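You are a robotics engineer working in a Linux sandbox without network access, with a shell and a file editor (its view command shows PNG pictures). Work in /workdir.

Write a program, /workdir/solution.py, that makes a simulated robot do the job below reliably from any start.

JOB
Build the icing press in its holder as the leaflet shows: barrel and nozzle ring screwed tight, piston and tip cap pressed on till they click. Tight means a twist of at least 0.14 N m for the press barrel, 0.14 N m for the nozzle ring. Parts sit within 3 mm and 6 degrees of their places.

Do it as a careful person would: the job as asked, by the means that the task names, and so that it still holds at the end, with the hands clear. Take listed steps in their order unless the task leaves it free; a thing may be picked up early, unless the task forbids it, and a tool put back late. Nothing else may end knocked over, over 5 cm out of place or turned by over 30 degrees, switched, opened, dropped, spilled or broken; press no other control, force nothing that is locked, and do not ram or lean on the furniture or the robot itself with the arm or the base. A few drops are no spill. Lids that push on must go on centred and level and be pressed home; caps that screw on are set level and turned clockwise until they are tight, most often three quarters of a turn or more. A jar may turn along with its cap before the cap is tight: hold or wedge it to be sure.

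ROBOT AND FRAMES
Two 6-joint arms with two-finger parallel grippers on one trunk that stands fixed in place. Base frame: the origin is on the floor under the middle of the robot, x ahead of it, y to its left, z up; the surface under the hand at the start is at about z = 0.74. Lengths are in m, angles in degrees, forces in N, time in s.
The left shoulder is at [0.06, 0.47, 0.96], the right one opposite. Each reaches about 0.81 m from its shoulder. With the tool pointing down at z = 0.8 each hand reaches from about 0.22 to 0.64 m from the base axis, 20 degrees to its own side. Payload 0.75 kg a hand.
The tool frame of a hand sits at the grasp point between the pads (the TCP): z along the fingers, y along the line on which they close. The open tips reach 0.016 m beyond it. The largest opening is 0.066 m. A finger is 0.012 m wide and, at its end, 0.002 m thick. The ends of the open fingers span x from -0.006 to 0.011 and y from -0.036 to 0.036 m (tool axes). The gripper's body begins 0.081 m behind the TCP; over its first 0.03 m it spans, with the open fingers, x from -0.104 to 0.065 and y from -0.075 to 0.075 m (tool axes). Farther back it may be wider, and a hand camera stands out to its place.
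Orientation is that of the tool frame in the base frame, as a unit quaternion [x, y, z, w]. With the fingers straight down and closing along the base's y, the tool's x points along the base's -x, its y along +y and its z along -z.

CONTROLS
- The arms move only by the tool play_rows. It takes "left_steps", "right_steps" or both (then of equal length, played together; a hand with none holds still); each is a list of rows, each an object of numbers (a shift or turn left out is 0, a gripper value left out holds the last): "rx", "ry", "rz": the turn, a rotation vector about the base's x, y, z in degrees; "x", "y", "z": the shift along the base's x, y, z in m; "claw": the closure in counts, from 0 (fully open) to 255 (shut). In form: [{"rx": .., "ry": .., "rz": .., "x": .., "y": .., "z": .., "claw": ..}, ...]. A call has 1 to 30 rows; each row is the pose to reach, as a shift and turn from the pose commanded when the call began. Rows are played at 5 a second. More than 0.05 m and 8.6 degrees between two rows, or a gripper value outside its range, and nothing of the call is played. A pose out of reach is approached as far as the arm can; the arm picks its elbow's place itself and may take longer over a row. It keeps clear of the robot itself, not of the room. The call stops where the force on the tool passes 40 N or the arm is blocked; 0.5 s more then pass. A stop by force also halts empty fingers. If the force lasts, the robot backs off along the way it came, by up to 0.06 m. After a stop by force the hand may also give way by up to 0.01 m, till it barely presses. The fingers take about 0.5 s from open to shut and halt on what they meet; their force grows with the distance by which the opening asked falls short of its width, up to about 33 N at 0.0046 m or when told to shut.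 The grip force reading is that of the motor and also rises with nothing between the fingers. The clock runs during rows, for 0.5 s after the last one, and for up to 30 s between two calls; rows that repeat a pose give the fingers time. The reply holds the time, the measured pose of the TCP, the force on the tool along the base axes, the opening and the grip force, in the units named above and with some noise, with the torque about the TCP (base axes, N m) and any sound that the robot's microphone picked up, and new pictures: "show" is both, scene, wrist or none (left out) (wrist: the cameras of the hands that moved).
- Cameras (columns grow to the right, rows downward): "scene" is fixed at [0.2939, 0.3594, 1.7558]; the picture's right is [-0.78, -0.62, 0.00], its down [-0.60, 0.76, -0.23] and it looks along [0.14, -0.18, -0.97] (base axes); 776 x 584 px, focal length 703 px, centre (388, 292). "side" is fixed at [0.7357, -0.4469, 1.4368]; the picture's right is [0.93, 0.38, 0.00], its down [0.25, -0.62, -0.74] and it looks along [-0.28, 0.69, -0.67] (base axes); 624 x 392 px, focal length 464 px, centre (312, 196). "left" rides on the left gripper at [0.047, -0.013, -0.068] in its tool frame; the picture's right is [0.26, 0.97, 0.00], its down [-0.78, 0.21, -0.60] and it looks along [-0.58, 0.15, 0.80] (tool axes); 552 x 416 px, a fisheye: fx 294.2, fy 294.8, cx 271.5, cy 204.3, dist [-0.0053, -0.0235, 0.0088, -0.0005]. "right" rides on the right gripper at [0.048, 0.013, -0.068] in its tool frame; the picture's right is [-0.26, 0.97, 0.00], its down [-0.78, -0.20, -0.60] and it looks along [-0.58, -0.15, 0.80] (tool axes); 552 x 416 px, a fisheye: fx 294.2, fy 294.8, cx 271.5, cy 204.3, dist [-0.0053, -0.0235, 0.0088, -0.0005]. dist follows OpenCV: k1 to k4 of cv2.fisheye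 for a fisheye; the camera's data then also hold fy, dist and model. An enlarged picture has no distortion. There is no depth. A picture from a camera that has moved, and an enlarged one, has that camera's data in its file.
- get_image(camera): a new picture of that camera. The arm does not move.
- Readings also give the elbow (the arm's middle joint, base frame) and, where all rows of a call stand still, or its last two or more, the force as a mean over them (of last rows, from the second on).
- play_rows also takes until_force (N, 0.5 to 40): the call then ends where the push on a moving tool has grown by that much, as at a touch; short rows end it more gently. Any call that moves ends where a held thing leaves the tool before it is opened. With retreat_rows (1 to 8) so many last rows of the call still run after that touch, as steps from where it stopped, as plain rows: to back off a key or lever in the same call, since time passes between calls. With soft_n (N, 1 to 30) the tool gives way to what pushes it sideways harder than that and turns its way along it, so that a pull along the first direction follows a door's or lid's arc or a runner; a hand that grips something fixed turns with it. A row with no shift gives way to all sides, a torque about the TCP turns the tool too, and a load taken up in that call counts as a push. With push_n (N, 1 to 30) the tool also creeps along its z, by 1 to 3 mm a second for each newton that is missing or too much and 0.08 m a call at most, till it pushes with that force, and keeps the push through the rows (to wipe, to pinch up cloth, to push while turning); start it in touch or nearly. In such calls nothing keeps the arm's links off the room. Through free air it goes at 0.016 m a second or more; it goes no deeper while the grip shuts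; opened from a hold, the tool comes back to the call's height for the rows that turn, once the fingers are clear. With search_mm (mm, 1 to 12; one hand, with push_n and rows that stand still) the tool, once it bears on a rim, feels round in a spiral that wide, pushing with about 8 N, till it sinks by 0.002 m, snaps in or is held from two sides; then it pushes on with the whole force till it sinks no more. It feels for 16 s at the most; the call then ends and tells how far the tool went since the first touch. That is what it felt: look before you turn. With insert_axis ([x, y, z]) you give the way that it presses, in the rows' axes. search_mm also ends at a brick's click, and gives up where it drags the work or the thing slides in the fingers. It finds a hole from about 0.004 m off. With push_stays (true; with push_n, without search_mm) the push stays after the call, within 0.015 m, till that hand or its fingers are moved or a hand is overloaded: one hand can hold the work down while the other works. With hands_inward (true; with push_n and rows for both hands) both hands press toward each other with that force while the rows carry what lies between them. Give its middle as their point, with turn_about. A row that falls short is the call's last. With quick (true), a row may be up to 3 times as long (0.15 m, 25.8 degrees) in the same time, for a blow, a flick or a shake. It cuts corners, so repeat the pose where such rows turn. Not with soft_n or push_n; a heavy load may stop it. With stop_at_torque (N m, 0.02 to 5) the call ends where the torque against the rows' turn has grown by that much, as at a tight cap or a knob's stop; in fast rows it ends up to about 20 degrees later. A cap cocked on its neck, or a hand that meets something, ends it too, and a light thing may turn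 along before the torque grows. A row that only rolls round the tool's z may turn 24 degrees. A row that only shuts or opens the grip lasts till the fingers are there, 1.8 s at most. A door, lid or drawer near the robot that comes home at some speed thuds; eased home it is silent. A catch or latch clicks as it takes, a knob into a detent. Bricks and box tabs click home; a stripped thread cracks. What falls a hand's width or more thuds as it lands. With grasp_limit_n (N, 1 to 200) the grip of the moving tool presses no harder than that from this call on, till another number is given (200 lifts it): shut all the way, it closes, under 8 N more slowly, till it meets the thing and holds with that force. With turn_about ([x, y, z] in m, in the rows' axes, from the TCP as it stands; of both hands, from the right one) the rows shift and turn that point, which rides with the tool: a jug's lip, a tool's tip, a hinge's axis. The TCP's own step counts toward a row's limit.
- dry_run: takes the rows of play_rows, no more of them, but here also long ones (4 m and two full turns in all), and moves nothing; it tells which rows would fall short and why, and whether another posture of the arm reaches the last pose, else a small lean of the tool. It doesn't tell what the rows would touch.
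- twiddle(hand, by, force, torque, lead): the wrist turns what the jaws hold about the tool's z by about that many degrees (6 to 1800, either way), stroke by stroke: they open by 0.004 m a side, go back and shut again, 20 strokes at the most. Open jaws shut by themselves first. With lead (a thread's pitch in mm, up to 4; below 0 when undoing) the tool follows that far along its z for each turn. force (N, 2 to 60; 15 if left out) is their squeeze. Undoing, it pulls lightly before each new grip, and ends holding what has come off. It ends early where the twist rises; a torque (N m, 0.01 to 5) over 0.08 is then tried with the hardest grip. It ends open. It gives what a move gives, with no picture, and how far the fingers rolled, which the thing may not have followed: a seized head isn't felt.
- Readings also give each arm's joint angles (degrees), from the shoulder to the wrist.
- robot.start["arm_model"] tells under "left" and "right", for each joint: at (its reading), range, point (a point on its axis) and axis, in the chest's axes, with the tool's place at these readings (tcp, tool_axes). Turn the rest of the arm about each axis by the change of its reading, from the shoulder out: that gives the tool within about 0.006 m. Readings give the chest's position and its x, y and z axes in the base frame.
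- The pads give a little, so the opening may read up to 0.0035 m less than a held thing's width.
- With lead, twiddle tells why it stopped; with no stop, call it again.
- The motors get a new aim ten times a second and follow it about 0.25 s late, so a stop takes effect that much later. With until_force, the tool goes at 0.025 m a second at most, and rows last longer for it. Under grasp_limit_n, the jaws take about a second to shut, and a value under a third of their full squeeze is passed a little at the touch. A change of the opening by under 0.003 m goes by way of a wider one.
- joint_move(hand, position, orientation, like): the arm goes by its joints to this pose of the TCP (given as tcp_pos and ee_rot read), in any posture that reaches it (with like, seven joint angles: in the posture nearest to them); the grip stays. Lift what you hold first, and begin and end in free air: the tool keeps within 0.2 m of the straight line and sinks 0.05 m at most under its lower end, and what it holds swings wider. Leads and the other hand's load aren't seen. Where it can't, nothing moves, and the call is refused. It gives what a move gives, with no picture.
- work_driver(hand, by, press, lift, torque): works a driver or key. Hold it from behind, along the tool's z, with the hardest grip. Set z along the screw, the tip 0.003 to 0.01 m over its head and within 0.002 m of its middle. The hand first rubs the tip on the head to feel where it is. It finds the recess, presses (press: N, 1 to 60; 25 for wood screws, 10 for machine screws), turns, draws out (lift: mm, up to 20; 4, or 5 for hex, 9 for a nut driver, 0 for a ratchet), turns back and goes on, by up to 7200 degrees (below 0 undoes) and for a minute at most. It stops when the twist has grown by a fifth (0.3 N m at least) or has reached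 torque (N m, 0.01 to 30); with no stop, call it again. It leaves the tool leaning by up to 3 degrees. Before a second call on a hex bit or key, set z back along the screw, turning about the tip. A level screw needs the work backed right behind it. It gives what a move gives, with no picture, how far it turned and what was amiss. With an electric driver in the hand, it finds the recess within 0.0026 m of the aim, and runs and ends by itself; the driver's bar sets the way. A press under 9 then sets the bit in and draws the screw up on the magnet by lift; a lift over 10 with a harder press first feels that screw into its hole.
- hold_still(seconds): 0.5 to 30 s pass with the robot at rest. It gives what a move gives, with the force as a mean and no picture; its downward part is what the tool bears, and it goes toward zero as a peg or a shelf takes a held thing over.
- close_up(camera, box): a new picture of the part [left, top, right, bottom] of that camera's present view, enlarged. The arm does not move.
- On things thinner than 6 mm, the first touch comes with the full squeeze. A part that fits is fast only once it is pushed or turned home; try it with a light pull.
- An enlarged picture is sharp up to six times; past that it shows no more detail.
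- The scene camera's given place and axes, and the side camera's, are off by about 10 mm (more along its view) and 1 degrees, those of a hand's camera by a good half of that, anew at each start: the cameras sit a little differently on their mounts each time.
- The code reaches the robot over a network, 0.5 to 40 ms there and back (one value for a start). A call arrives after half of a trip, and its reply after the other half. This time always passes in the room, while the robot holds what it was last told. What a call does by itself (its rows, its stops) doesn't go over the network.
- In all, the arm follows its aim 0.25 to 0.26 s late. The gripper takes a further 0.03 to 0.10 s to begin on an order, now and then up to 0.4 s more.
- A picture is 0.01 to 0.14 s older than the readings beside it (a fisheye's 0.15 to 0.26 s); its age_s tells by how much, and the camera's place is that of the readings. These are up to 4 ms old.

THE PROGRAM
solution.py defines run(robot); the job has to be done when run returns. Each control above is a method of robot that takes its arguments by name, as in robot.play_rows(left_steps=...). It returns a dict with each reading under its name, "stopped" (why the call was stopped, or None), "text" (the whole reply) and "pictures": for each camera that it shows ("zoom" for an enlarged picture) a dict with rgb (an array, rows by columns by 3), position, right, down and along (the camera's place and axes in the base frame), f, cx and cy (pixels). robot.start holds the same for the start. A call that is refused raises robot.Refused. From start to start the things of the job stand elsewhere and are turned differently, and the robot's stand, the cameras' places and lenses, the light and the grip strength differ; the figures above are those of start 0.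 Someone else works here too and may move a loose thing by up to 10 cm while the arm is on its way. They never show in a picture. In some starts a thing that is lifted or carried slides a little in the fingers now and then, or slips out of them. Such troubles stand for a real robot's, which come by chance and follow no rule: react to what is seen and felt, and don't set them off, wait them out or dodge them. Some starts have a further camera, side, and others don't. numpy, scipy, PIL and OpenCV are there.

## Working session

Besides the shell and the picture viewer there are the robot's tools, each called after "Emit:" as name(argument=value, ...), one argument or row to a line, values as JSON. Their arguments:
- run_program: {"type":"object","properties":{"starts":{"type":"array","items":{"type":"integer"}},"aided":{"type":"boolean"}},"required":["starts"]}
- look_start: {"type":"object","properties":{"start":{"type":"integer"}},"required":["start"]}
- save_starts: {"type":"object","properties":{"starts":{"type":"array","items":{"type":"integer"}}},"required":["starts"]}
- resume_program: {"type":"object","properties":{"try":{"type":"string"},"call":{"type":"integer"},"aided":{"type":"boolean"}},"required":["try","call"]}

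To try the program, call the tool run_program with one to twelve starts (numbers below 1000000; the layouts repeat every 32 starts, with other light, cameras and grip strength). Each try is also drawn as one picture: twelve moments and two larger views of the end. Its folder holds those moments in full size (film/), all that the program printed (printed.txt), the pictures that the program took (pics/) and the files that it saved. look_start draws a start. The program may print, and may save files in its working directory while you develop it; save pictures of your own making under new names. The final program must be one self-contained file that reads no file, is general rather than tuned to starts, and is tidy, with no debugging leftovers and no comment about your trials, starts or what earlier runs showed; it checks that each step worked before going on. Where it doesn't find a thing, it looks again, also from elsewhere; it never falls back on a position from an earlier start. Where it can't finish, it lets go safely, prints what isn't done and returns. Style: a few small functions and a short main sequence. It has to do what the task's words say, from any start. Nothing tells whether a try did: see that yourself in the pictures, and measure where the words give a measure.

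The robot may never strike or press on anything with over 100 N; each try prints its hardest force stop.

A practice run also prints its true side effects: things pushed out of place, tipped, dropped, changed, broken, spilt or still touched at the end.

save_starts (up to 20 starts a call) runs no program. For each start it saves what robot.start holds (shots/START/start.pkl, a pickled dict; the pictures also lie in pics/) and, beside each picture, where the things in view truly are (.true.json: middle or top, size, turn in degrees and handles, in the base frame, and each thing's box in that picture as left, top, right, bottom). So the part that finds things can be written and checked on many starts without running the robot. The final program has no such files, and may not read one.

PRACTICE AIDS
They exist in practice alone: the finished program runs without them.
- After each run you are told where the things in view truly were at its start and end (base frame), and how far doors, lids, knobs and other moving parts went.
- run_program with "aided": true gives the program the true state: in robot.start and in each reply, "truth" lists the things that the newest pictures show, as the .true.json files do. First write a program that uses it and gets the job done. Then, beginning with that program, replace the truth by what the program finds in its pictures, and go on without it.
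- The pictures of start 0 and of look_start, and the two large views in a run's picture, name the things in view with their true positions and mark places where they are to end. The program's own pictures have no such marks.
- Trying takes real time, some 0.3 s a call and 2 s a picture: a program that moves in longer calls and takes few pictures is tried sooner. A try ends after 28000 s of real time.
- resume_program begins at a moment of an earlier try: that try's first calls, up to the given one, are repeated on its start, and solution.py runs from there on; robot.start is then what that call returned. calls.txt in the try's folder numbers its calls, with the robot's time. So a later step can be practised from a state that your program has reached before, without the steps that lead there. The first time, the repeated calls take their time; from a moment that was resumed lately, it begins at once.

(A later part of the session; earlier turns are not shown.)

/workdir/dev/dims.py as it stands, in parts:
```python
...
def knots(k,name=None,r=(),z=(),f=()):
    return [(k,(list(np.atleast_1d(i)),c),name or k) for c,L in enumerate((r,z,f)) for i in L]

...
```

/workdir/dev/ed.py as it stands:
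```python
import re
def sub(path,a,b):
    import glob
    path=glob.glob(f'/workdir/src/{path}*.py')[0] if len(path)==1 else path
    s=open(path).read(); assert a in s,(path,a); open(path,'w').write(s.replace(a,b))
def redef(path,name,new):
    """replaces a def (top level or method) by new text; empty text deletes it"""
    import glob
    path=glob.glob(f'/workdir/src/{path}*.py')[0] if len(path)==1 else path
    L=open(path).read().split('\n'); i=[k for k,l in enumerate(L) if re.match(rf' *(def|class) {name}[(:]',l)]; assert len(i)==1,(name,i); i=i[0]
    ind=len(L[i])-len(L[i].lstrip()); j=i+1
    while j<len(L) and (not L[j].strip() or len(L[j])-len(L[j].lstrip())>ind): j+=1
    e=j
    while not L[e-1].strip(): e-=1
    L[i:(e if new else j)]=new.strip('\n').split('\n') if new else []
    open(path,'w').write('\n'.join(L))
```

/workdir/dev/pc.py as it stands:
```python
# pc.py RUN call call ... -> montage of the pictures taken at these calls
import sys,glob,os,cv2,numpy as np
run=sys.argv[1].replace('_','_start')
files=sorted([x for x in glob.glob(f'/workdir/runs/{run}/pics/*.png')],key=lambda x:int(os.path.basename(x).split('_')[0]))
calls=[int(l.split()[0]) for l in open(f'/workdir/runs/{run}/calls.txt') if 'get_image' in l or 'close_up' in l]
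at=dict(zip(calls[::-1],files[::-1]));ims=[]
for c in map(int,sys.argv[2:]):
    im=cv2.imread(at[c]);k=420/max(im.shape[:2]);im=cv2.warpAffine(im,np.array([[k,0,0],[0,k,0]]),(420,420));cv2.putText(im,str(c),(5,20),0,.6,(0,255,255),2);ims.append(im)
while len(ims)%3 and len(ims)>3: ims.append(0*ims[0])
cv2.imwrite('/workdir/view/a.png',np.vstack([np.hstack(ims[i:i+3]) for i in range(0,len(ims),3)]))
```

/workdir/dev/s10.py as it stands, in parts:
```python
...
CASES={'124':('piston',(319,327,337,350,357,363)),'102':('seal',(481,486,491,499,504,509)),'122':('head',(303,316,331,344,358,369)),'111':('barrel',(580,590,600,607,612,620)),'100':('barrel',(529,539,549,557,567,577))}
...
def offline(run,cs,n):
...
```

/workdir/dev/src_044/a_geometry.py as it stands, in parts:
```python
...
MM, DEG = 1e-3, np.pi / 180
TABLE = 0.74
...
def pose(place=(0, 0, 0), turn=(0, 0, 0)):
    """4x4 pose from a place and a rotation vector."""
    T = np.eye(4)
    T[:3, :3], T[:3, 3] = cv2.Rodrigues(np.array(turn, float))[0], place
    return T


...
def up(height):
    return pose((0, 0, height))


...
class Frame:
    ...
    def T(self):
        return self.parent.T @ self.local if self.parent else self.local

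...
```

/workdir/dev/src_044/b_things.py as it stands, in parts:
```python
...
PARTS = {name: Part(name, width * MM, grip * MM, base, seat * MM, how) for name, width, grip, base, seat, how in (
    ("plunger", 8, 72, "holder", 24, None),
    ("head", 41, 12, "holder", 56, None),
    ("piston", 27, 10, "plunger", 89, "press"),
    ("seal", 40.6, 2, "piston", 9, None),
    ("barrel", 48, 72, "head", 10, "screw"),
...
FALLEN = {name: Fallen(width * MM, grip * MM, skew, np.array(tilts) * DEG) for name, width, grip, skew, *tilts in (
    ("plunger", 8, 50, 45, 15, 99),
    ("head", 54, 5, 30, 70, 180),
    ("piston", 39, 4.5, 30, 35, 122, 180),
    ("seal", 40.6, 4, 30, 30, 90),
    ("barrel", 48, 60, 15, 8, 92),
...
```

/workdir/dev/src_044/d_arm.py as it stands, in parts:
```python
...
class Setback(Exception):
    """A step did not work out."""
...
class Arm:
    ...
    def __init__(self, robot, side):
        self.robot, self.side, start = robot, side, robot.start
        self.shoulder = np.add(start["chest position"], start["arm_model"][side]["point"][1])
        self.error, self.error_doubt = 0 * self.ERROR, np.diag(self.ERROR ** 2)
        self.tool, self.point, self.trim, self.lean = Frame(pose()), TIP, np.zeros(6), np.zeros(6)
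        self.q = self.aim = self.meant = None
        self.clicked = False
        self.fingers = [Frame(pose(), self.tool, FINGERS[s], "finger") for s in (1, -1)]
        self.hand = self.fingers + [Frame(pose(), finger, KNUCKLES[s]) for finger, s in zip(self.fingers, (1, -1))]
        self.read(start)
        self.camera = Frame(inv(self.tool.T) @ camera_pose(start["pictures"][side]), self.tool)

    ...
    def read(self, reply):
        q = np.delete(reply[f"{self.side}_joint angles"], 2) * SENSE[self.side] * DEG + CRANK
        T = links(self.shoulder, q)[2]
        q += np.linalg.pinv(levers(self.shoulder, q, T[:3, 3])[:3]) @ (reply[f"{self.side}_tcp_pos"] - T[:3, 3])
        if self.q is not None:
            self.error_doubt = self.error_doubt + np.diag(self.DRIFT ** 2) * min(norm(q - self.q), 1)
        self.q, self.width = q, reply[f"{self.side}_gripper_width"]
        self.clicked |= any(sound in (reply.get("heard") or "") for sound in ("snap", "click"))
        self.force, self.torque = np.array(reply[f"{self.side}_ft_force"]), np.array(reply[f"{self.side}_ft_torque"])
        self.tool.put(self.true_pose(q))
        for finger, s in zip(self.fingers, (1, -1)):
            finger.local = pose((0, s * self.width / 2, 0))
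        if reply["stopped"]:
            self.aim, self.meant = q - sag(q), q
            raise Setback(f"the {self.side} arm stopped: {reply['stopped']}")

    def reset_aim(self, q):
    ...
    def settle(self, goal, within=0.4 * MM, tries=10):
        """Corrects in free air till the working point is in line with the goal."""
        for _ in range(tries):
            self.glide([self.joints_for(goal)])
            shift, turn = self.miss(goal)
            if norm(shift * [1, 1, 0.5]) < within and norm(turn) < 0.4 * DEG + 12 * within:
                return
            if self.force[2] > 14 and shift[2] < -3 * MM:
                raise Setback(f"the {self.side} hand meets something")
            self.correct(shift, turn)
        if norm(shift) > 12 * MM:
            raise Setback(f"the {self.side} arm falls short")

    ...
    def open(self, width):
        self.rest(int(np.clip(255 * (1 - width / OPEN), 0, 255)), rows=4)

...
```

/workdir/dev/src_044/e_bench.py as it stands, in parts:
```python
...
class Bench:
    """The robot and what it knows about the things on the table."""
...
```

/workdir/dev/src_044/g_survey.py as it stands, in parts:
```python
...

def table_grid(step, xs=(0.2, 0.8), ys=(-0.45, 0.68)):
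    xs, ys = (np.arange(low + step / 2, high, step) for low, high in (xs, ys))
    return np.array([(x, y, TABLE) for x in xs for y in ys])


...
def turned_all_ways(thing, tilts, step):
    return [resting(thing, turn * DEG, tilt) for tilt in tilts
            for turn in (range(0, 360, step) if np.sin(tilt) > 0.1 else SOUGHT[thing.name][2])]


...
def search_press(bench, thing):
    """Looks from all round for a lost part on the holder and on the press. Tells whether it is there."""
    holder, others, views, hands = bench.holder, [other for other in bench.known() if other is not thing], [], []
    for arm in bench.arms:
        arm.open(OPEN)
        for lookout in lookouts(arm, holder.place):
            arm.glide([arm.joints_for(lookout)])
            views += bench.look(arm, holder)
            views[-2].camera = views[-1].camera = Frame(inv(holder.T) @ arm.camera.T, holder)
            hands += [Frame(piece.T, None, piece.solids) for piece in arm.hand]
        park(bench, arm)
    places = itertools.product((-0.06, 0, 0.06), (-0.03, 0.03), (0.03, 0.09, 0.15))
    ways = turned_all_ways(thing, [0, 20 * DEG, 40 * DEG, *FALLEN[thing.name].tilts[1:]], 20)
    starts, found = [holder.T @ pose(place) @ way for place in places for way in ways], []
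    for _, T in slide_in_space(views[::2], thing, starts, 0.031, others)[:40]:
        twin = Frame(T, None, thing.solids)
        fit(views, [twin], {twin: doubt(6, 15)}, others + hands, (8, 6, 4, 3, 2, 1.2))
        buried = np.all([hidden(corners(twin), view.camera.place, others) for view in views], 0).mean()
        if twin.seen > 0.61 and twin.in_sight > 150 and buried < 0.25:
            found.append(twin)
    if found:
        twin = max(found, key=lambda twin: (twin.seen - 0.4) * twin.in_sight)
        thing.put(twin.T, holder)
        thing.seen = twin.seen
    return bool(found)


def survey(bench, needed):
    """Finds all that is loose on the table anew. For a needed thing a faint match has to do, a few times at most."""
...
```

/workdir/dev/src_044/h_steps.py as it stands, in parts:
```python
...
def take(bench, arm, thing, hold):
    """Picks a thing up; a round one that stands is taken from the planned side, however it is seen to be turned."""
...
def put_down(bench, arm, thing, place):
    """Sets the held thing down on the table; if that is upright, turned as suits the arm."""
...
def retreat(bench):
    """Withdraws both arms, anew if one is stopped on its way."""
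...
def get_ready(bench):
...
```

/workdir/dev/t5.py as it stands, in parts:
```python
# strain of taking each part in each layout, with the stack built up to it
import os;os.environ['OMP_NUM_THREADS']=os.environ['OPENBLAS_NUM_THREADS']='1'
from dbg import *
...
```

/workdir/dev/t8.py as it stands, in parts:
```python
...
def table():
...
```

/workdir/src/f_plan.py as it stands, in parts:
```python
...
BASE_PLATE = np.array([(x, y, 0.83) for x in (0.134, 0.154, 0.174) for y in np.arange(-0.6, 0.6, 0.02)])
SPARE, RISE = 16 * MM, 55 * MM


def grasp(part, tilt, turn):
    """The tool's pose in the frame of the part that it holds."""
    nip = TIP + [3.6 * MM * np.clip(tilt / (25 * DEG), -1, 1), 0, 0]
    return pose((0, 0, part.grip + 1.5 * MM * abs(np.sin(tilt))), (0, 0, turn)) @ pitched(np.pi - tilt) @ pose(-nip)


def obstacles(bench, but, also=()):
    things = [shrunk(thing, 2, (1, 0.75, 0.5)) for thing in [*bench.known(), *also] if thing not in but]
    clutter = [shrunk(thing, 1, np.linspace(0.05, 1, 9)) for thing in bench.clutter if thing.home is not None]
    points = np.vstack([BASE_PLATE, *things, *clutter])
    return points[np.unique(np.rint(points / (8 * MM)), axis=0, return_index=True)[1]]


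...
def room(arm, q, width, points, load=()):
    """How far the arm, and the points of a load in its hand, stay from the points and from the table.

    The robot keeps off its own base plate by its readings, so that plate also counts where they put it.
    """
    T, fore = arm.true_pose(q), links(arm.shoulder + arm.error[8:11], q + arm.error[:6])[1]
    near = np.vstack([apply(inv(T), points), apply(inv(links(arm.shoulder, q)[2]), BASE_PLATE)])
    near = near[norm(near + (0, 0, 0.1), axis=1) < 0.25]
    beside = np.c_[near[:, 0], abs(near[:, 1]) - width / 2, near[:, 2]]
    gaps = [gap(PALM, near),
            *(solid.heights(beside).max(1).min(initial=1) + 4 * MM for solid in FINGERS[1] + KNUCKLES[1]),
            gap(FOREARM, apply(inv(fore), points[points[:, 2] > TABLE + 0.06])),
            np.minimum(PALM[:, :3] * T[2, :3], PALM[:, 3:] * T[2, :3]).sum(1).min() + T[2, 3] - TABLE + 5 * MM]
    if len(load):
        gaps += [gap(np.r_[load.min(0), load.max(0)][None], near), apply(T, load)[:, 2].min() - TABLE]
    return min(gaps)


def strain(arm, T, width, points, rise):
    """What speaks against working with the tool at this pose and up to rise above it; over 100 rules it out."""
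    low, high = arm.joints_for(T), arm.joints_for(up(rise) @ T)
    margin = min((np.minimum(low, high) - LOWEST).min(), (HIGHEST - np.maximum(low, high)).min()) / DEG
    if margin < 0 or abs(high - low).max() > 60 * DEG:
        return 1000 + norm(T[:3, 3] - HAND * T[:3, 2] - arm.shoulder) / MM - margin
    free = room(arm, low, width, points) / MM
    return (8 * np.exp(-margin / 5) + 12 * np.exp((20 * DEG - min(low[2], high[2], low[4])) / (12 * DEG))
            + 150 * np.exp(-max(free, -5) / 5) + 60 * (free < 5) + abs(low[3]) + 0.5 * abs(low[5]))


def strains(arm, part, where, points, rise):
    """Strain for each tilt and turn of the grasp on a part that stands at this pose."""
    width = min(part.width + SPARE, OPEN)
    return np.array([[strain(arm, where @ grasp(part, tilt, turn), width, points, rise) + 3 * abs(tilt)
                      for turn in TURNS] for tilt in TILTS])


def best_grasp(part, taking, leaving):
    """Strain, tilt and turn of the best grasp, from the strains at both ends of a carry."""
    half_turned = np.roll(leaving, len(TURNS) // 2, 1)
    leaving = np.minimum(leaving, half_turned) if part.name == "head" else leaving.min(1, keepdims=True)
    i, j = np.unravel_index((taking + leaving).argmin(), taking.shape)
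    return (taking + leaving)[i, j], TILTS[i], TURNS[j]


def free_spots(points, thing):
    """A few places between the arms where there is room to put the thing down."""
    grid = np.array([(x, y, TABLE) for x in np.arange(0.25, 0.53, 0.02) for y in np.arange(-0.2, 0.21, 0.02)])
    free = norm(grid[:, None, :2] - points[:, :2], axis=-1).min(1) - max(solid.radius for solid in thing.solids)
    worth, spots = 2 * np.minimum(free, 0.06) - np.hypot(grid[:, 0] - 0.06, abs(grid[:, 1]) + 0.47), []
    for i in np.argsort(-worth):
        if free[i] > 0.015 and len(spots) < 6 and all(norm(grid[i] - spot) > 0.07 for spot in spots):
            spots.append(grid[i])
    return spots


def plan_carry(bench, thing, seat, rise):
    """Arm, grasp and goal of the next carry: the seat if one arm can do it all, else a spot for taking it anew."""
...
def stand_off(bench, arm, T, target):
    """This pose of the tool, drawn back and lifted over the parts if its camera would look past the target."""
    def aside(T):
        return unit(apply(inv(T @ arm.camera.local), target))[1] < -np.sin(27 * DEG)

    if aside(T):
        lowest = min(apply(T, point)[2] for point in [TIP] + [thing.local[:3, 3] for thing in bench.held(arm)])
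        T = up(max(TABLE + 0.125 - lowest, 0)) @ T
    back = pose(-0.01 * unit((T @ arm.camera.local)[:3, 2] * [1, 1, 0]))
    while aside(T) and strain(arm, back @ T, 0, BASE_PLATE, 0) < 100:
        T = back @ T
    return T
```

```bash
cd /workdir/dev && python - <<'EOF'
from ed import *
sub('f','''    """How far the arm, and the points of a load in its hand, stay from the points and from the table.

    The robot keeps off its own base plate by its readings, so that plate also counts where they put it.
    """
''','''    """How far the arm, and the points of a load in its hand, stay from the points, the table and the robot's base."""
''')
sub('f',"    points = np.vstack([BASE_PLATE, *things, *clutter])\n","    points = np.vstack([NOTHING, *things, *clutter])\n")
sub('f',"SPARE, RISE = 16 * MM, 55 * MM\n","NOTHING = np.empty((0, 3))\nSPARE, RISE = 16 * MM, 55 * MM\n")
sub('f',"strain(arm, back @ T, 0, BASE_PLATE, 0)","strain(arm, back @ T, 0, NOTHING, 0)")
sub('f','''    free = norm(grid[:, None, :2] - points[:, :2], axis=-1).min(1) - max(solid.radius for solid in thing.solids)
''','''    taken = np.vstack([points, BASE_PLATE])
    free = norm(grid[:, None, :2] - taken[:, :2], axis=-1).min(1) - max(solid.radius for solid in thing.solids)
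''')
sub('f','''    free = room(arm, low, width, points) / MM
''','''    free, balks = room(arm, low, width, points) / MM, sum(norm(low - q) < 25 * DEG for q in arm.balked)
''')
sub('f',"+ 60 * (free < 5) + abs(low[3])","+ 60 * (free < 5) + 20 * balks + abs(low[3])")
sub('d',"        self.clicked = False\n","        self.clicked, self.balked = False, []\n")
sub('d','''            raise Setback(f"the {self.side} arm stopped: {reply['stopped']}")
''','''            self.balk(reply["stopped"])

    def balk(self, why):
        """Gives a move up, and notes the posture so that another one is preferred next time."""
        self.balked.append(self.q)
        raise Setback(f"{self.side} arm: {why}")
''')
sub('d','''raise Setback(f"the {self.side} hand meets something")''','''self.balk("the hand meets something")''')
sub('d','''raise Setback(f"the {self.side} arm falls short")''','''self.balk("it falls short")''')
sub('g',"def table_grid(step, xs=(0.2, 0.8)","def table_grid(step, xs=(0.17, 0.8)")
EOF
grep -n "BASE_PLATE\|table_grid" ../src/*.py; python - <<'EOF'
import numpy as np
for step in (.03,.057,.061,.11,.15):
    print(step,[np.arange(l+step/2,.8,step)[[0,-1]].round(3)+[-.7*step,.7*step] for l in (.2,.17)])
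EOF
cat x13.py; sed -n 1,60p x14.py
```

```text
../src/f_plan.py:10:BASE_PLATE = np.array([(x, y, 0.83) for x in (0.134, 0.154, 0.174) for y in np.arange(-0.6, 0.6, 0.02)])
../src/f_plan.py:43:    near = np.vstack([apply(inv(T), points), apply(inv(links(arm.shoulder, q)[2]), BASE_PLATE)])
../src/f_plan.py:84:    taken = np.vstack([points, BASE_PLATE])
../src/g_survey.py:14:def table_grid(step, xs=(0.17, 0.8), ys=(-0.45, 0.68)):
../src/g_survey.py:21:    pixels, lab = view.project(table_grid(0.02, (0.28, 0.66), (-0.25, 0.55))), cv2.GaussianBlur(view.lab, (0, 0), 0.8)
../src/g_survey.py:57:    places, near, cover = table_grid(step, xs, (-0.6, 0.85)) if xs else table_grid(step), tint * free, 0.55
0.03 [array([0.194, 0.806]), array([0.164, 0.806])]
0.057 [array([0.1881, 0.8389]), array([0.1581, 0.8079])]
0.061 [array([0.1873, 0.8217]), array([0.1573, 0.7927])]
0.11 [array([0.178, 0.772]), array([0.148, 0.852])]
0.15 [array([0.17, 0.83]), array([0.14, 0.8 ])]

def run(robot):
    b=Bench(Spy(robot));get_ready(b)
    th=b.things['nozzle'];arm,hold,place=plan_carry(b,th,b.holder.T@up(.168),RISE)
    take(b,arm,th,hold);put_down(b,arm,th,th.home if place is None else place);retreat(b)
    raise SystemError('smoke test over')

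# fault injection: lets go of some parts somewhere over the holder
_bring=bring;_DR={}
class Enough(Exception): pass
def _clock(r,*a,**k):
    if _t.time()-_T0>4200: raise Enough()
_wrap(G,'confirm',_clock);_wrap(Bench,'look',_clock)
_wrap(G,'search_press',lambda r,b,t:log('CHECKPOINT PRESS',t.name,r,f'{t.seen:.2f}',lean(pose(-b.holder.place)@t.T),f't{tilt_of(t.T):.0f}',_tr(t)))
def bring(b,a,t,seat,entry):
    if not _DR:
        rs=np.random.RandomState(int(b.holder.place[0]*1e7)%99991)
        _DR.update({n:(rs.uniform(-.06,.06),rs.choice([-1,1])*rs.uniform(.02,.042),0) for n in rs.choice(list(PARTS),3,False)});_DR['x']=0
    u=_DR.pop(t.name,None)
    if u is not None:
        heading=best_heading(b,a,t,upright(seat.T),max(entry+25*MM,RISE));a.point=t.local[:3,3]
        travel(b,a,a.leaned(pose(b.holder.T[:3,:3]@u)@up(entry+25*MM)@upright(seat.T)@heading@inv(t.local)))
        a.open(a.width+16*MM);a.rest(rows=8);b.robot.get_image(camera='scene');b.robot.get_image(camera=a.side);log('CHECKPOINT DROP',t.name,_tr(t))
        slide_to(a,up(25*MM)@a.tool.T,20*MM,4*MM);a.rest(255,rows=12);checkpoint(b,None);raise Setback('dropped on purpose')
    if len(_DR)==1 and not t.fell: raise Enough()
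    return _bring(b,a,t,seat,entry)
def run(robot):
    try: _run(Spy(robot))
    except Enough: log('END');raise SystemExit('test over')
```

```bash
cd /workdir/dev && cat s10.py; cat ll.py; grep -h "CHECKPOINT PRESS" -B1 ../runs/043_start9[69]/log.txt | cut -c1-60 | head -12
cat > x16.py <<'EOF'

# fault injection: sets parts down beside the base plate and takes them from there
def run(robot):
    b=Bench(Spy(robot));get_ready(b);rs=np.random.RandomState(int(b.holder.place[0]*1e7)%99991);n=0
    for name in rs.permutation(list(PARTS)):
        th,part=b.things[name],PARTS[name];pts=obstacles(b,[th]);plans=[];home=th.T
        for a in b.arms:
            tk=strains(a,part,th.T,pts,RISE)
            for y in rs.uniform(-.1,.3,3):
                spot=pose((.16+a.error[8]+.03+min(th.solids[0].knots[:,0].max(),.03),y,TABLE),(0,0,np.pi/2))
                if tk.min()<40 and norm(pts[:,:2]-spot[:2,3],axis=1).min()>.08: plans.append((*best_grasp(part,tk,strains(a,part,spot,pts,RISE)),a,spot))
        if not plans or min(p[0] for p in plans)>100: log('CHECKPOINT skip',name);continue
        c,tilt,turn,a,spot=min(plans,key=lambda p:p[0])
        try:
            take(b,a,th,grasp(part,tilt,turn));put_down(b,a,th,spot);log('CHECKPOINT WALL',name,round(c),round(tilt/DEG),_S['truth'][name]['centre'])
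            retreat(b);survey(b,[th])
            a,hold,place=plan_carry(b,th,b.holder.T@up(.1),RISE);take(b,a,th,hold);log('CHECKPOINT GOT',name)
            put_down(b,a,th,place if place is not None else pose(free_spots(obstacles(b,[th]),th)[0]))
        except Setback: retreat(b);survey(b,[th])
        n+=1
        if n==3: break
    retreat(b);log('END');raise SystemExit('test over')
EOF
cd .. && ./mk dev/x16.py
```

```text
from ll import *
CASES={'124':('piston',(319,327,337,350,357,363)),'102':('seal',(481,486,491,499,504,509)),'122':('head',(303,316,331,344,358,369)),'111':('barrel',(580,590,600,607,612,620)),'100':('barrel',(529,539,549,557,567,577))}
park=lambda *a:None
Arm.glide=Arm.open=lambda *a,**k:None
def offline(run,cs,n):
    b=load_look(run,cs[-1])[0];it=iter(sorted(cs,key=lambda c:load_look(run,c)[1].side))
    def look(arm,*t):
        b_,a,V=load_look(run,next(it));arm.tool.local=b.holder.T@inv(b_.holder.T)@a.tool.T
        for f,g in zip(arm.fingers,a.fingers): f.local=g.local
        return V
    b.look=look;th=b.things[n];t=time.time();ok=search_press(b,th)
    print(run,n,ok,(middle(th,th.T)-b.holder.place)/MM,f'tilt {np.degrees(np.arccos(th.T[2,2])):.0f} {th.seen:.2f} {time.time()-t:.0f}s',flush=True)
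    if ok:
        try:
            p=plan_carry(b,th,b.things[PARTS[n].base].T@up(PARTS[n].seat),RISE) if th.stands else plan_turn(b,th);print('   plan',p[0].side,p[2] is None)
        except Setback as e: print('  ',e)
if __name__=='__main__':
  for a in sys.argv[1:]:
    r,*n=a.split(':');offline('037_start'+r,CASES[r][1],n[0] if n else CASES[r][0])
from dbg import *
exec(load());exec(DRAW)
import os
def load_pic(f):
    d=json.load(open(f));d['rgb']=np.ascontiguousarray(cv2.imread(f[:-5]+'.png')[...,::-1]);return d
def load_look(run,call,side=None):
    own=f'/workdir/runs/{run}/ck/start.pkl'
    class R: start=pickle.load(open(own if os.path.exists(own) else f"/workdir/shots/{int(run.split('_start')[1])%32}/start.pkl",'rb'))
    b=Bench(R);st=pickle.load(open(f'/workdir/runs/{run}/ck/{call}.pkl','rb'))
    fr={**b.things,**{c.name:c for c in b.clutter},**b.cameras,**{a.side:a.tool for a in b.arms},**{a.side+'cam':a.camera for a in b.arms}}
    for n,(T,p,h) in st['fr'].items():
        if n in fr: fr[n].local,fr[n].parent,fr[n].home=T,fr.get(p),h
    b.done=st.get('done',[])
    for a,v in zip(b.arms,st['arms']):
        vars(a).update(v)
        for f,s in zip(a.fingers,(1,-1)): f.local=pose((0,s*a.width/2,0))
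    files=sorted([x for x in glob.glob(f'/workdir/runs/{run}/pics/*.json') if 'true' not in x],key=lambda x:int(os.path.basename(x).split('_')[0]))
    calls=[int(l.split()[0]) for l in open(f'/workdir/runs/{run}/calls.txt') if 'get_image' in l or 'close_up' in l]
    at=dict(zip(calls[::-1],files[::-1]));pics=[];k=call
    while True:
        if k not in at: return b,None,[]
        f=[at[k]];pics.insert(0,load_pic(f[0]));k-=1
        if 'zoom' not in f[0]: break
    arm=b.arms['right' in f[0]]
    return b,arm,[View(p,arm.camera) for p in pics]
[657 1751s r3431] look63 r w66.0 holder 0.66/522 [0.0 0.0 0.
[660 1767s r3513] CHECKPOINT PRESS barrel False 0.00 [463.2 
--
[264 842s r1555] look26 r w66.0 holder 0.72/580 [0.0 0.0 0.0
[267 857s r1618] CHECKPOINT PRESS plunger False 0.00 [75.6 3
--
[674 1446s r2286] look58 r w66.0 holder 0.78/574 [0.0 0.0 0.
[677 1462s r2398] CHECKPOINT PRESS head False 0.01 [-101.3 -
--
[797 1701s r2586] look71 r w66.0 holder 0.79/574 [0.0 0.0 0.
[800 1716s r2689] CHECKPOINT PRESS head False 0.21 [-63.0 48
--
```

```bash
cd /workdir/dev && python - <<'EOF'
from ed import *
sub('g','''    places = itertools.product((-0.06, 0, 0.06), (-0.03, 0.03), (0.03, 0.09, 0.15))
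    ways = turned_all_ways(thing, [0, 20 * DEG, 40 * DEG, *FALLEN[thing.name].tilts[1:]], 20)
''','''    places = [*itertools.product((-0.09, -0.03, 0.03, 0.09), (-0.06, 0, 0.06), [0.025]),
              *itertools.product((-0.03, 0.03), (-0.03, 0.03), (0.085, 0.145))]
    ways = turned_all_ways(thing, np.arange(0, 181, 18) * DEG, 20)
''')
sub('g','"""Looks from all round for a lost part on the holder and on the press. Tells whether it is there."""','"""Looks from all round for a lost part on or against the holder and the press. Tells whether it is there."""')
EOF
cat > s11.py <<'EOF'
import os;os.environ['OMP_NUM_THREADS']=os.environ['OPENBLAS_NUM_THREADS']='1'
from s10 import *
import re
cv2.setNumThreads(1)
for a in sys.argv[1:]:
    r,c=a.split(':');run=r.replace('_','_start')
    if r[:3]=='037': offline(run,CASES[r[4:]][1],CASES[r[4:]][0]);continue
    L=open(f'/workdir/runs/{run}/log.txt').readlines();i=[k for k,l in enumerate(L) if l.startswith(f'[{c} ') and 'PRESS' in l][0]
    cs=[int(l.split()[0][1:]) for l in L[:i] if ' look' in l][-6:];n=L[i].split('PRESS ')[1].split()[0]
    print('##',L[i].split('PRESS')[1].strip());offline(run,cs,n)
EOF
(nohup python s11.py 043_96:660 043_99:267 043_99:677 037_124:0 037_102:0 043_108:1432 > /tmp/s11a.txt 2>&1 &) ; (nohup python s11.py 037_122:0 037_111:0 037_100:0 043_105:526 043_101:209 043_113:1180 > /tmp/s11b.txt 2>&1 &); sleep 5; cat /tmp/s11?.txt
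```

```text
(no output)
```

Emit:
run_program(
  starts=[3,7,12,21,26,30],
  aided=true,
)

```text
start 3: the program crashed; ended at 511 s after 348 calls; force stops 0; side effects: none; picture: runs/046_start3/film.png
truly, at the start (base frame, m): press holder middle [0.393, 0.161, 0.774], turned 19.0 degrees; plunger middle [0.451, 0.553, 0.789], turned -54.0 degrees; winged press head middle [0.288, -0.005, 0.75], turned -31.0 degrees; piston seal middle [0.534, 0.065, 0.744], turned 53.0 degrees; star nozzle middle [0.554, -0.135, 0.76], turned -58.0 degrees; piston middle [0.374, 0.298, 0.75], turned -48.0 degrees; press barrel middle [0.556, -0.015, 0.793], turned -17.0 degrees; nozzle ring middle [0.511, 0.365, 0.749], turned -45.0 degrees; tip cap middle [0.43, -0.145, 0.75], turned -45.0 degrees; cake tin middle [0.57, -0.31, 0.777], turned -90.0 degrees
truly, at the end (base frame, m): press holder middle [0.393, 0.161, 0.774], turned 19.0 degrees; plunger middle [0.451, 0.553, 0.789], turned -54.0 degrees; winged press head middle [0.206, 0.187, 0.75], turned -92.0 degrees; piston seal middle [0.199, 0.288, 0.744], turned -27.0 degrees; star nozzle middle [0.554, -0.135, 0.76], turned -58.0 degrees; piston middle [0.374, 0.298, 0.75], turned -48.0 degrees; press barrel middle [0.475, -0.024, 0.766], turned -88.0 degrees; nozzle ring middle [0.511, 0.365, 0.749], turned -45.0 degrees; tip cap middle [0.43, -0.145, 0.75], turned -45.0 degrees; lid middle [0.58, 0.71, 0.828], turned -90.0 degrees
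test over

start 7: the program crashed; ended at 543 s after 451 calls; force stops 0; side effects: none; picture: runs/046_start7/film.png
truly, at the start (base frame, m): press holder middle [0.453, 0.131, 0.774], turned 64.0 degrees; plunger middle [0.365, -0.01, 0.789], turned -122.0 degrees; winged press head middle [0.415, -0.24, 0.75], turned 172.0 degrees; piston seal middle [0.447, -0.103, 0.744], turned 88.0 degrees; star nozzle middle [0.313, 0.102, 0.76], turned -160.0 degrees; piston middle [0.545, 0.271, 0.75], turned -2.0 degrees; press barrel middle [0.312, 0.213, 0.793], turned 23.0 degrees; nozzle ring middle [0.597, 0.071, 0.749], turned -169.0 degrees; tip cap middle [0.611, -0.219, 0.75], turned 27.0 degrees
truly, at the end (base frame, m): press holder middle [0.454, 0.131, 0.774], turned 64.0 degrees; plunger middle [0.365, -0.01, 0.789], turned -122.0 degrees; winged press head middle [0.277, -0.069, 0.75], turned 180.0 degrees; piston seal middle [0.447, -0.103, 0.744], turned 88.0 degrees; star nozzle middle [0.257, 0.03, 0.76], turned -15.0 degrees; piston middle [0.545, 0.271, 0.75], turned -2.0 degrees; press barrel middle [0.312, 0.213, 0.793], turned 23.0 degrees; nozzle ring middle [0.322, 0.035, 0.749], turned 96.0 degrees; tip cap middle [0.611, -0.219, 0.75], turned 27.0 degrees; lid middle [0.58, 0.56, 0.828], turned -90.0 degrees; cake tin middle [0.57, -0.46, 0.777], turned -90.0 degrees; biscuit tin middle [0.58, 0.56, 0.782], turned -90.0 degrees
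test over

start 12: the program crashed; ended at 361 s after 266 calls; force stops 0; side effects: none; picture: runs/046_start12/film.png
truly, at the start (base frame, m): press holder middle [0.385, 0.127, 0.774], turned -12.0 degrees; plunger middle [0.424, 0.526, 0.789], turned -77.0 degrees; winged press head middle [0.348, -0.128, 0.75], turned 130.0 degrees; piston seal middle [0.521, 0.342, 0.744], turned 159.0 degrees; star nozzle middle [0.625, 0.111, 0.76], turned -172.0 degrees; piston middle [0.254, 0.308, 0.75], turned 117.0 degrees; press barrel middle [0.503, 0.433, 0.793], turned -156.0 degrees; nozzle ring middle [0.586, 0.209, 0.749], turned 50.0 degrees; tip cap middle [0.62, -0.141, 0.75], turned 19.0 degrees
truly, at the end (base frame, m): press holder middle [0.385, 0.127, 0.774], turned -12.0 degrees; plunger middle [0.508, 0.489, 0.751], turned -107.0 degrees; winged press head middle [0.348, -0.128, 0.75], turned 130.0 degrees; piston seal middle [0.521, 0.342, 0.744], turned 159.0 degrees; star nozzle middle [0.625, 0.111, 0.76], turned -172.0 degrees; piston middle [0.229, 0.241, 0.75], turned 125.0 degrees; press barrel middle [0.269, 0.01, 0.793], turned 133.0 degrees; nozzle ring middle [0.586, 0.209, 0.749], turned 50.0 degrees; tip cap middle [0.62, -0.141, 0.75], turned 19.0 degrees; lid middle [0.58, 0.71, 0.828], turned -90.0 degrees; biscuit tin middle [0.58, 0.71, 0.782], turned -90.0 degrees; cake tin middle [0.57, -0.31, 0.777], turned -90.0 degrees
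test over

start 21: the program crashed; ended at 556 s after 469 calls; force stops 0; side effects: none; picture: runs/046_start21/film.png
truly, at the start (base frame, m): press holder middle [0.47, 0.1, 0.774], turned -90.0 degrees; plunger middle [0.502, -0.081, 0.789], turned -31.0 degrees; winged press head middle [0.349, -0.09, 0.75], turned -84.0 degrees; piston seal middle [0.472, 0.269, 0.744], turned 157.0 degrees; star nozzle middle [0.565, 0.06, 0.76], turned -8.0 degrees; piston middle [0.466, 0.408, 0.75], turned 176.0 degrees; press barrel middle [0.397, 0.319, 0.793], turned -165.0 degrees; nozzle ring middle [0.321, 0.129, 0.749], turned -54.0 degrees; tip cap middle [0.418, -0.059, 0.75], turned 171.0 degrees
truly, at the end (base frame, m): press holder middle [0.47, 0.1, 0.774], turned -90.0 degrees; plunger middle [0.502, -0.081, 0.789], turned -31.0 degrees; winged press head middle [0.349, -0.09, 0.75], turned -84.0 degrees; piston seal middle [0.472, 0.269, 0.744], turned 157.0 degrees; star nozzle middle [0.335, 0.036, 0.76], turned -84.0 degrees; piston middle [0.251, 0.014, 0.75], turned -155.0 degrees; press barrel middle [0.249, -0.154, 0.793], turned -26.0 degrees; nozzle ring middle [0.321, 0.129, 0.749], turned -54.0 degrees; tip cap middle [0.418, -0.059, 0.75], turned 171.0 degrees; lid middle [0.58, 0.61, 0.828], turned -90.0 degrees; cake tin middle [0.57, -0.41, 0.777], turned -90.0 degrees; biscuit tin middle [0.58, 0.61, 0.782], turned -90.0 degrees
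test over

start 26: the program crashed; ended at 440 s after 345 calls; force stops 0; side effects: none; picture: runs/046_start26/film.png
truly, at the start (base frame, m): press holder middle [0.528, 0.051, 0.774], turned -139.0 degrees; plunger middle [0.537, -0.095, 0.789], turned -60.0 degrees; winged press head middle [0.383, -0.185, 0.75], turned 45.0 degrees; piston seal middle [0.395, -0.35, 0.744], turned 163.0 degrees; star nozzle middle [0.531, -0.258, 0.76], turned 99.0 degrees; piston middle [0.318, -0.001, 0.75], turned 128.0 degrees; press barrel middle [0.535, 0.274, 0.793], turned -35.0 degrees; nozzle ring middle [0.417, 0.251, 0.749], turned -99.0 degrees; tip cap middle [0.477, -0.215, 0.75], turned -90.0 degrees; press leaflet middle [0.769, 0.068, 0.873], turned -95.0 degrees
truly, at the end (base frame, m): press holder middle [0.528, 0.051, 0.774], turned -139.0 degrees; plunger middle [0.537, -0.095, 0.789], turned -60.0 degrees; winged press head middle [0.383, -0.185, 0.75], turned 45.0 degrees; piston seal middle [0.395, -0.35, 0.744], turned 163.0 degrees; star nozzle middle [0.531, -0.258, 0.76], turned 99.0 degrees; piston middle [0.341, 0.0, 0.75], turned 139.0 degrees; press barrel middle [0.535, 0.274, 0.793], turned -35.0 degrees; nozzle ring middle [0.417, 0.251, 0.749], turned -99.0 degrees; tip cap middle [0.239, 0.002, 0.75], turned 170.0 degrees; lid middle [0.58, 0.51, 0.828], turned -90.0 degrees; biscuit tin middle [0.58, 0.51, 0.782], turned -90.0 degrees; cake tin middle [0.57, -0.51, 0.777], turned -90.0 degrees
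test over

start 30: the program crashed; ended at 382 s after 329 calls; force stops 0; side effects: none; picture: runs/046_start30/film.png
truly, at the start (base frame, m): press holder middle [0.411, 0.107, 0.774], turned 21.0 degrees; plunger middle [0.275, 0.33, 0.789], turned -63.0 degrees; winged press head middle [0.258, -0.076, 0.75], turned 91.0 degrees; piston seal middle [0.573, 0.092, 0.744], turned 106.0 degrees; star nozzle middle [0.458, -0.167, 0.76], turned 30.0 degrees; piston middle [0.36, 0.261, 0.75], turned -121.0 degrees; press barrel middle [0.479, 0.278, 0.793], turned 154.0 degrees; nozzle ring middle [0.465, 0.402, 0.749], turned -20.0 degrees; tip cap middle [0.539, 0.029, 0.75], turned 68.0 degrees; press leaflet middle [0.733, 0.127, 0.873], turned -89.0 degrees
truly, at the end (base frame, m): press holder middle [0.411, 0.107, 0.774], turned 21.0 degrees; plunger middle [0.263, 0.062, 0.789], turned -112.0 degrees; winged press head middle [0.258, -0.076, 0.75], turned 91.0 degrees; piston seal middle [0.573, 0.092, 0.744], turned 106.0 degrees; star nozzle middle [0.458, -0.167, 0.76], turned 30.0 degrees; piston middle [0.36, 0.261, 0.75], turned -121.0 degrees; press barrel middle [0.219, 0.281, 0.793], turned 150.0 degrees; nozzle ring middle [0.465, 0.402, 0.749], turned -20.0 degrees; tip cap middle [0.505, -0.015, 0.75], turned 71.0 degrees; lid middle [0.58, 0.61, 0.828], turned -90.0 degrees; biscuit tin middle [0.58, 0.61, 0.782], turned -90.0 degrees; cake tin middle [0.57, -0.41, 0.777], turned -90.0 degrees
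test over
```

```bash
cd /workdir && cp dev/sol_044.py solution.py; ./sm 046; cat /tmp/s11?.txt
```

```text
== 046_start12 59:SETBACK the piston is not where it should be 112:stopped: stopped in row 14 (left hand): the held thing left the tool; the commanded pose is now the measur 112:SETBACK left arm: stopped in row 14 (left hand): the held thing left the tool; the commanded pose is now t 188:WALL barrel 2 0 [0.218, 0.119, 0.793] 233:GOT barrel 266:END  lowers=2
== 046_start21 101:WALL piston 5 -29 [0.199, 0.194, 0.75] 144:GOT piston 245:WALL nozzle 33 24 [0.197, 0.105, 0.76] 295:GOT nozzle 379:WALL barrel 3 0 [0.209, 0.124, 0.793] 430:GOT barrel 469:END  lowers=6
== 046_start26 65:SETBACK the barrel is not where it should be 138:WALL cap 9 12 [0.207, 0.061, 0.75] 187:GOT cap 267:WALL piston 7 24 [0.214, 0.142, 0.75] 310:GOT piston 345:END  lowers=4
== 046_start3 107:WALL seal 17 -34 [0.199, 0.288, 0.744] 138:SETBACK no arm can bring the seal to its place 200:stopped: stopped in row 10 (left hand): the held thing left the tool; the commanded pose is now the measur 200:SETBACK left arm: stopped in row 10 (left hand): the held thing left the tool; the commanded pose is now t 275:WALL head 9 24 [0.204, 0.187, 0.75] 319:GOT head 320:stopped: stopped in row 9 (left hand): the held thing left the tool; the commanded pose is now the measure 320:SETBACK left arm: stopped in row 9 (left hand): the held thing left the tool; the commanded pose is now th 348:END  lowers=2
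== 046_start30 102:WALL plunger 4 -12 [0.211, 0.149, 0.789] 153:GOT plunger 195:SETBACK the cap is not where it should be 278:WALL barrel 3 -12 [0.219, 0.281, 0.793] 305:SETBACK the barrel is not where it should be 329:END  lowers=3
== 046_start7 94:WALL head 6 12 [0.223, -0.059, 0.75] 144:GOT head 232:WALL nozzle 8 24 [0.207, 0.028, 0.76] 284:GOT nozzle 374:WALL ring 18 29 [0.213, 0.322, 0.749] 418:GOT ring 451:END  lowers=6
## barrel False 0.00 [463.2 -196.4 36.1 -55.8 10.5] t97  TRUE [-77.0 54.0] z-14 tilt110
043_start96 barrel False [ 411.55 -186.6    29.39] tilt 97 0.00 290s
## plunger False 0.00 [75.6 388.6 18.7 -49.3 28.5] t97  TRUE [104.0 -48.0] z-16 tilt116
043_start99 plunger True [103.8  -47.28  23.61] tilt 117 0.70 250s
   plan left False
## head False 0.01 [-101.3 -160.3 -0.0 -0.0 0.0] t0  TRUE [-72.0 55.0] z-8 tilt142
043_start99 head True [-72.63  55.52  20.25] tilt 142 0.83 254s
037_start122 head False [-152.71 -239.04   10.  ] tilt 0 0.00 297s
037_start111 barrel True [ 13.08  13.42 169.31] tilt 21 0.76 316s
   plan left True
037_start100 barrel False [ 83.92 225.65  53.  ] tilt 0 0.00 221s
```

```bash
cd /workdir; grep -A22 "WALL seal" runs/046_start3/log.txt | cut -c1-170; grep -A8 "WALL barrel" runs/046_start30/log.txt | cut -c1-170; sleep 240; cat /tmp/s11?.txt | grep -v "^##"
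```

```text
[107 162s r240] CHECKPOINT WALL seal 17 -34 [0.199, 0.288, 0.744]
[117 178s r257] confirm scene holder True 0.94/334 [434.0 178.6] [0.393, 0.161, 0.774]
[118 178s r258] confirm scene head True 0.90/196 [328.5 12.2] [0.288, -0.005, 0.75]
[119 178s r259] confirm scene barrel True 0.94/336 [596.9 3.1] [0.556, -0.015, 0.793]
[120 178s r261] confirm scene plunger True 0.95/171 [491.8 571.9] [0.451, 0.553, 0.789]
[121 178s r262] confirm scene ring True 0.93/173 [552.1 383.5] [0.511, 0.365, 0.749]
[122 178s r263] confirm scene piston True 0.85/174 [414.2 316.0] [0.374, 0.298, 0.75]
[123 178s r264] confirm scene seal False 0.52/147 [238.7 304.7] [0.199, 0.288, 0.744]
[124 178s r267] confirm scene seal False 0.53/147 [238.8 304.8] [0.199, 0.288, 0.744]
[125 178s r279] confirm scene seal False 0.52/147 [238.7 304.8] [0.199, 0.288, 0.744]
[126 178s r281] confirm scene seal False 0.24/105 [251.4 280.0] [0.199, 0.288, 0.744]
[127 178s r282] confirm scene cap True 0.92/88 [470.7 -127.1] [0.43, -0.145, 0.75]
[128 178s r284] confirm scene nozzle True 0.84/162 [594.8 -116.6] [0.554, -0.135, 0.76]
[134 202s r302] confirm scene seal True 0.63/117 [252.1 298.1] [0.199, 0.288, 0.744]
[138 224s r327] calib left [2.6 -0.5 -2.0 -1.9 0.4 -2.3] [0.1 -0.2] [22.0 11.3 -16.7 0.6 0.4 0.1] [-0.2 0.0 -0.1]
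[138 224s r327] calib right [-1.9 0.2 -0.5 2.4 1.8 0.8] [-0.0 -0.0] [37.4 22.6 0.2 -0.2 -0.2 0.0] [-0.1 -0.0 0.0]
[138 224s r330] SETBACK no arm can bring the seal to its place
[146 232s r339] confirm scene holder True 0.94/334 [434.0 178.5] [0.393, 0.161, 0.774]
[147 232s r340] confirm scene head True 0.94/196 [328.5 12.0] [0.288, -0.005, 0.75]
[148 232s r342] confirm scene barrel True 0.95/336 [597.1 2.9] [0.556, -0.015, 0.793]
[149 232s r343] confirm scene plunger True 0.95/171 [491.6 571.8] [0.451, 0.553, 0.789]
[150 232s r344] confirm scene ring True 0.91/173 [551.9 383.5] [0.511, 0.365, 0.749]
[151 232s r345] confirm scene piston True 0.86/174 [414.0 315.9] [0.374, 0.298, 0.75]
[278 331s r510] CHECKPOINT WALL barrel 3 -12 [0.219, 0.281, 0.793]
[288 346s r524] confirm scene holder True 0.93/326 [397.4 104.2] [0.411, 0.107, 0.774]
[289 346s r525] confirm scene head True 0.88/196 [243.5 -77.9] [0.258, -0.076, 0.75]
[290 346s r526] confirm scene barrel True 0.96/281 [206.5 279.1] [0.219, 0.281, 0.793]
[291 346s r527] confirm scene plunger True 0.92/171 [249.4 60.1] [0.263, 0.062, 0.789]
[292 346s r528] confirm scene ring True 0.95/157 [452.7 398.4] [0.465, 0.402, 0.749]
[293 346s r529] confirm scene piston True 0.80/177 [347.3 258.3] [0.36, 0.261, 0.75]
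[294 346s r530] confirm scene seal True 0.94/148 [557.4 89.2] [0.573, 0.092, 0.744]
[295 346s r531] confirm scene cap True 0.92/87 [490.2 -17.0] [0.505, -0.015, 0.75]
043_start96 barrel False [ 411.55 -186.6    29.39] tilt 97 0.00 290s
043_start99 plunger True [103.8  -47.28  23.61] tilt 117 0.70 250s
   plan left False
043_start99 head True [-72.63  55.52  20.25] tilt 142 0.83 254s
   no arm can take the head as it lies
037_start124 piston True [11.49 32.63 81.98] tilt 24 0.74 143s
   plan left True
037_start102 seal True [ 33.89 -58.8   27.69] tilt 179 0.73 126s
037_start122 head False [-152.71 -239.04   10.  ] tilt 0 0.00 297s
037_start111 barrel True [ 13.08  13.42 169.31] tilt 21 0.76 316s
   plan left True
037_start100 barrel False [ 83.92 225.65  53.  ] tilt 0 0.00 221s
043_start105 seal True [-35.29 -74.    20.24] tilt 90 0.71 137s
```

```bash
cd /workdir && python dev/pc.py 046_3 116 123 134 && cp view/a.png view/b.png && grep -A18 "WALL barrel" runs/046_start30/log.txt | tail -7 | cut -c1-170; python dev/pc.py 046_30 301 302 304 && python -c "
import cv2,numpy as np
cv2.imwrite('view/a.png',np.vstack([cv2.imread('view/b.png'),cv2.imread('view/a.png')]))"
```

```text
[296 346s r533] PLAN barrel left tilt -12 [-43.0 16.5 124.6 -12.2 47.7 -35.3] None
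[302 358s r546] look28 l w65.9 barrel 0.37/456 [-189.1 176.1 -0.0 -0.0 0.0] TRUE [-192.0 174.0] z0 tilt0 hol0.5 sea0.5 bar0.4
[305 360s r552] look29 l w65.9 barrel 0.26/464 [-188.8 176.9 0.0 -0.0 -0.0] TRUE [-192.0 174.0] z0 tilt0 sea0.5 bar0.3
[305 360s r552] SETBACK the barrel is not where it should be
[315 375s r566] confirm scene holder True 0.93/324 [396.6 104.2] [0.411, 0.107, 0.774]
[316 375s r567] confirm scene head True 0.88/196 [243.1 -78.0] [0.258, -0.076, 0.75]
[317 375s r568] confirm scene barrel True 0.95/281 [205.5 278.8] [0.219, 0.281, 0.793]
```

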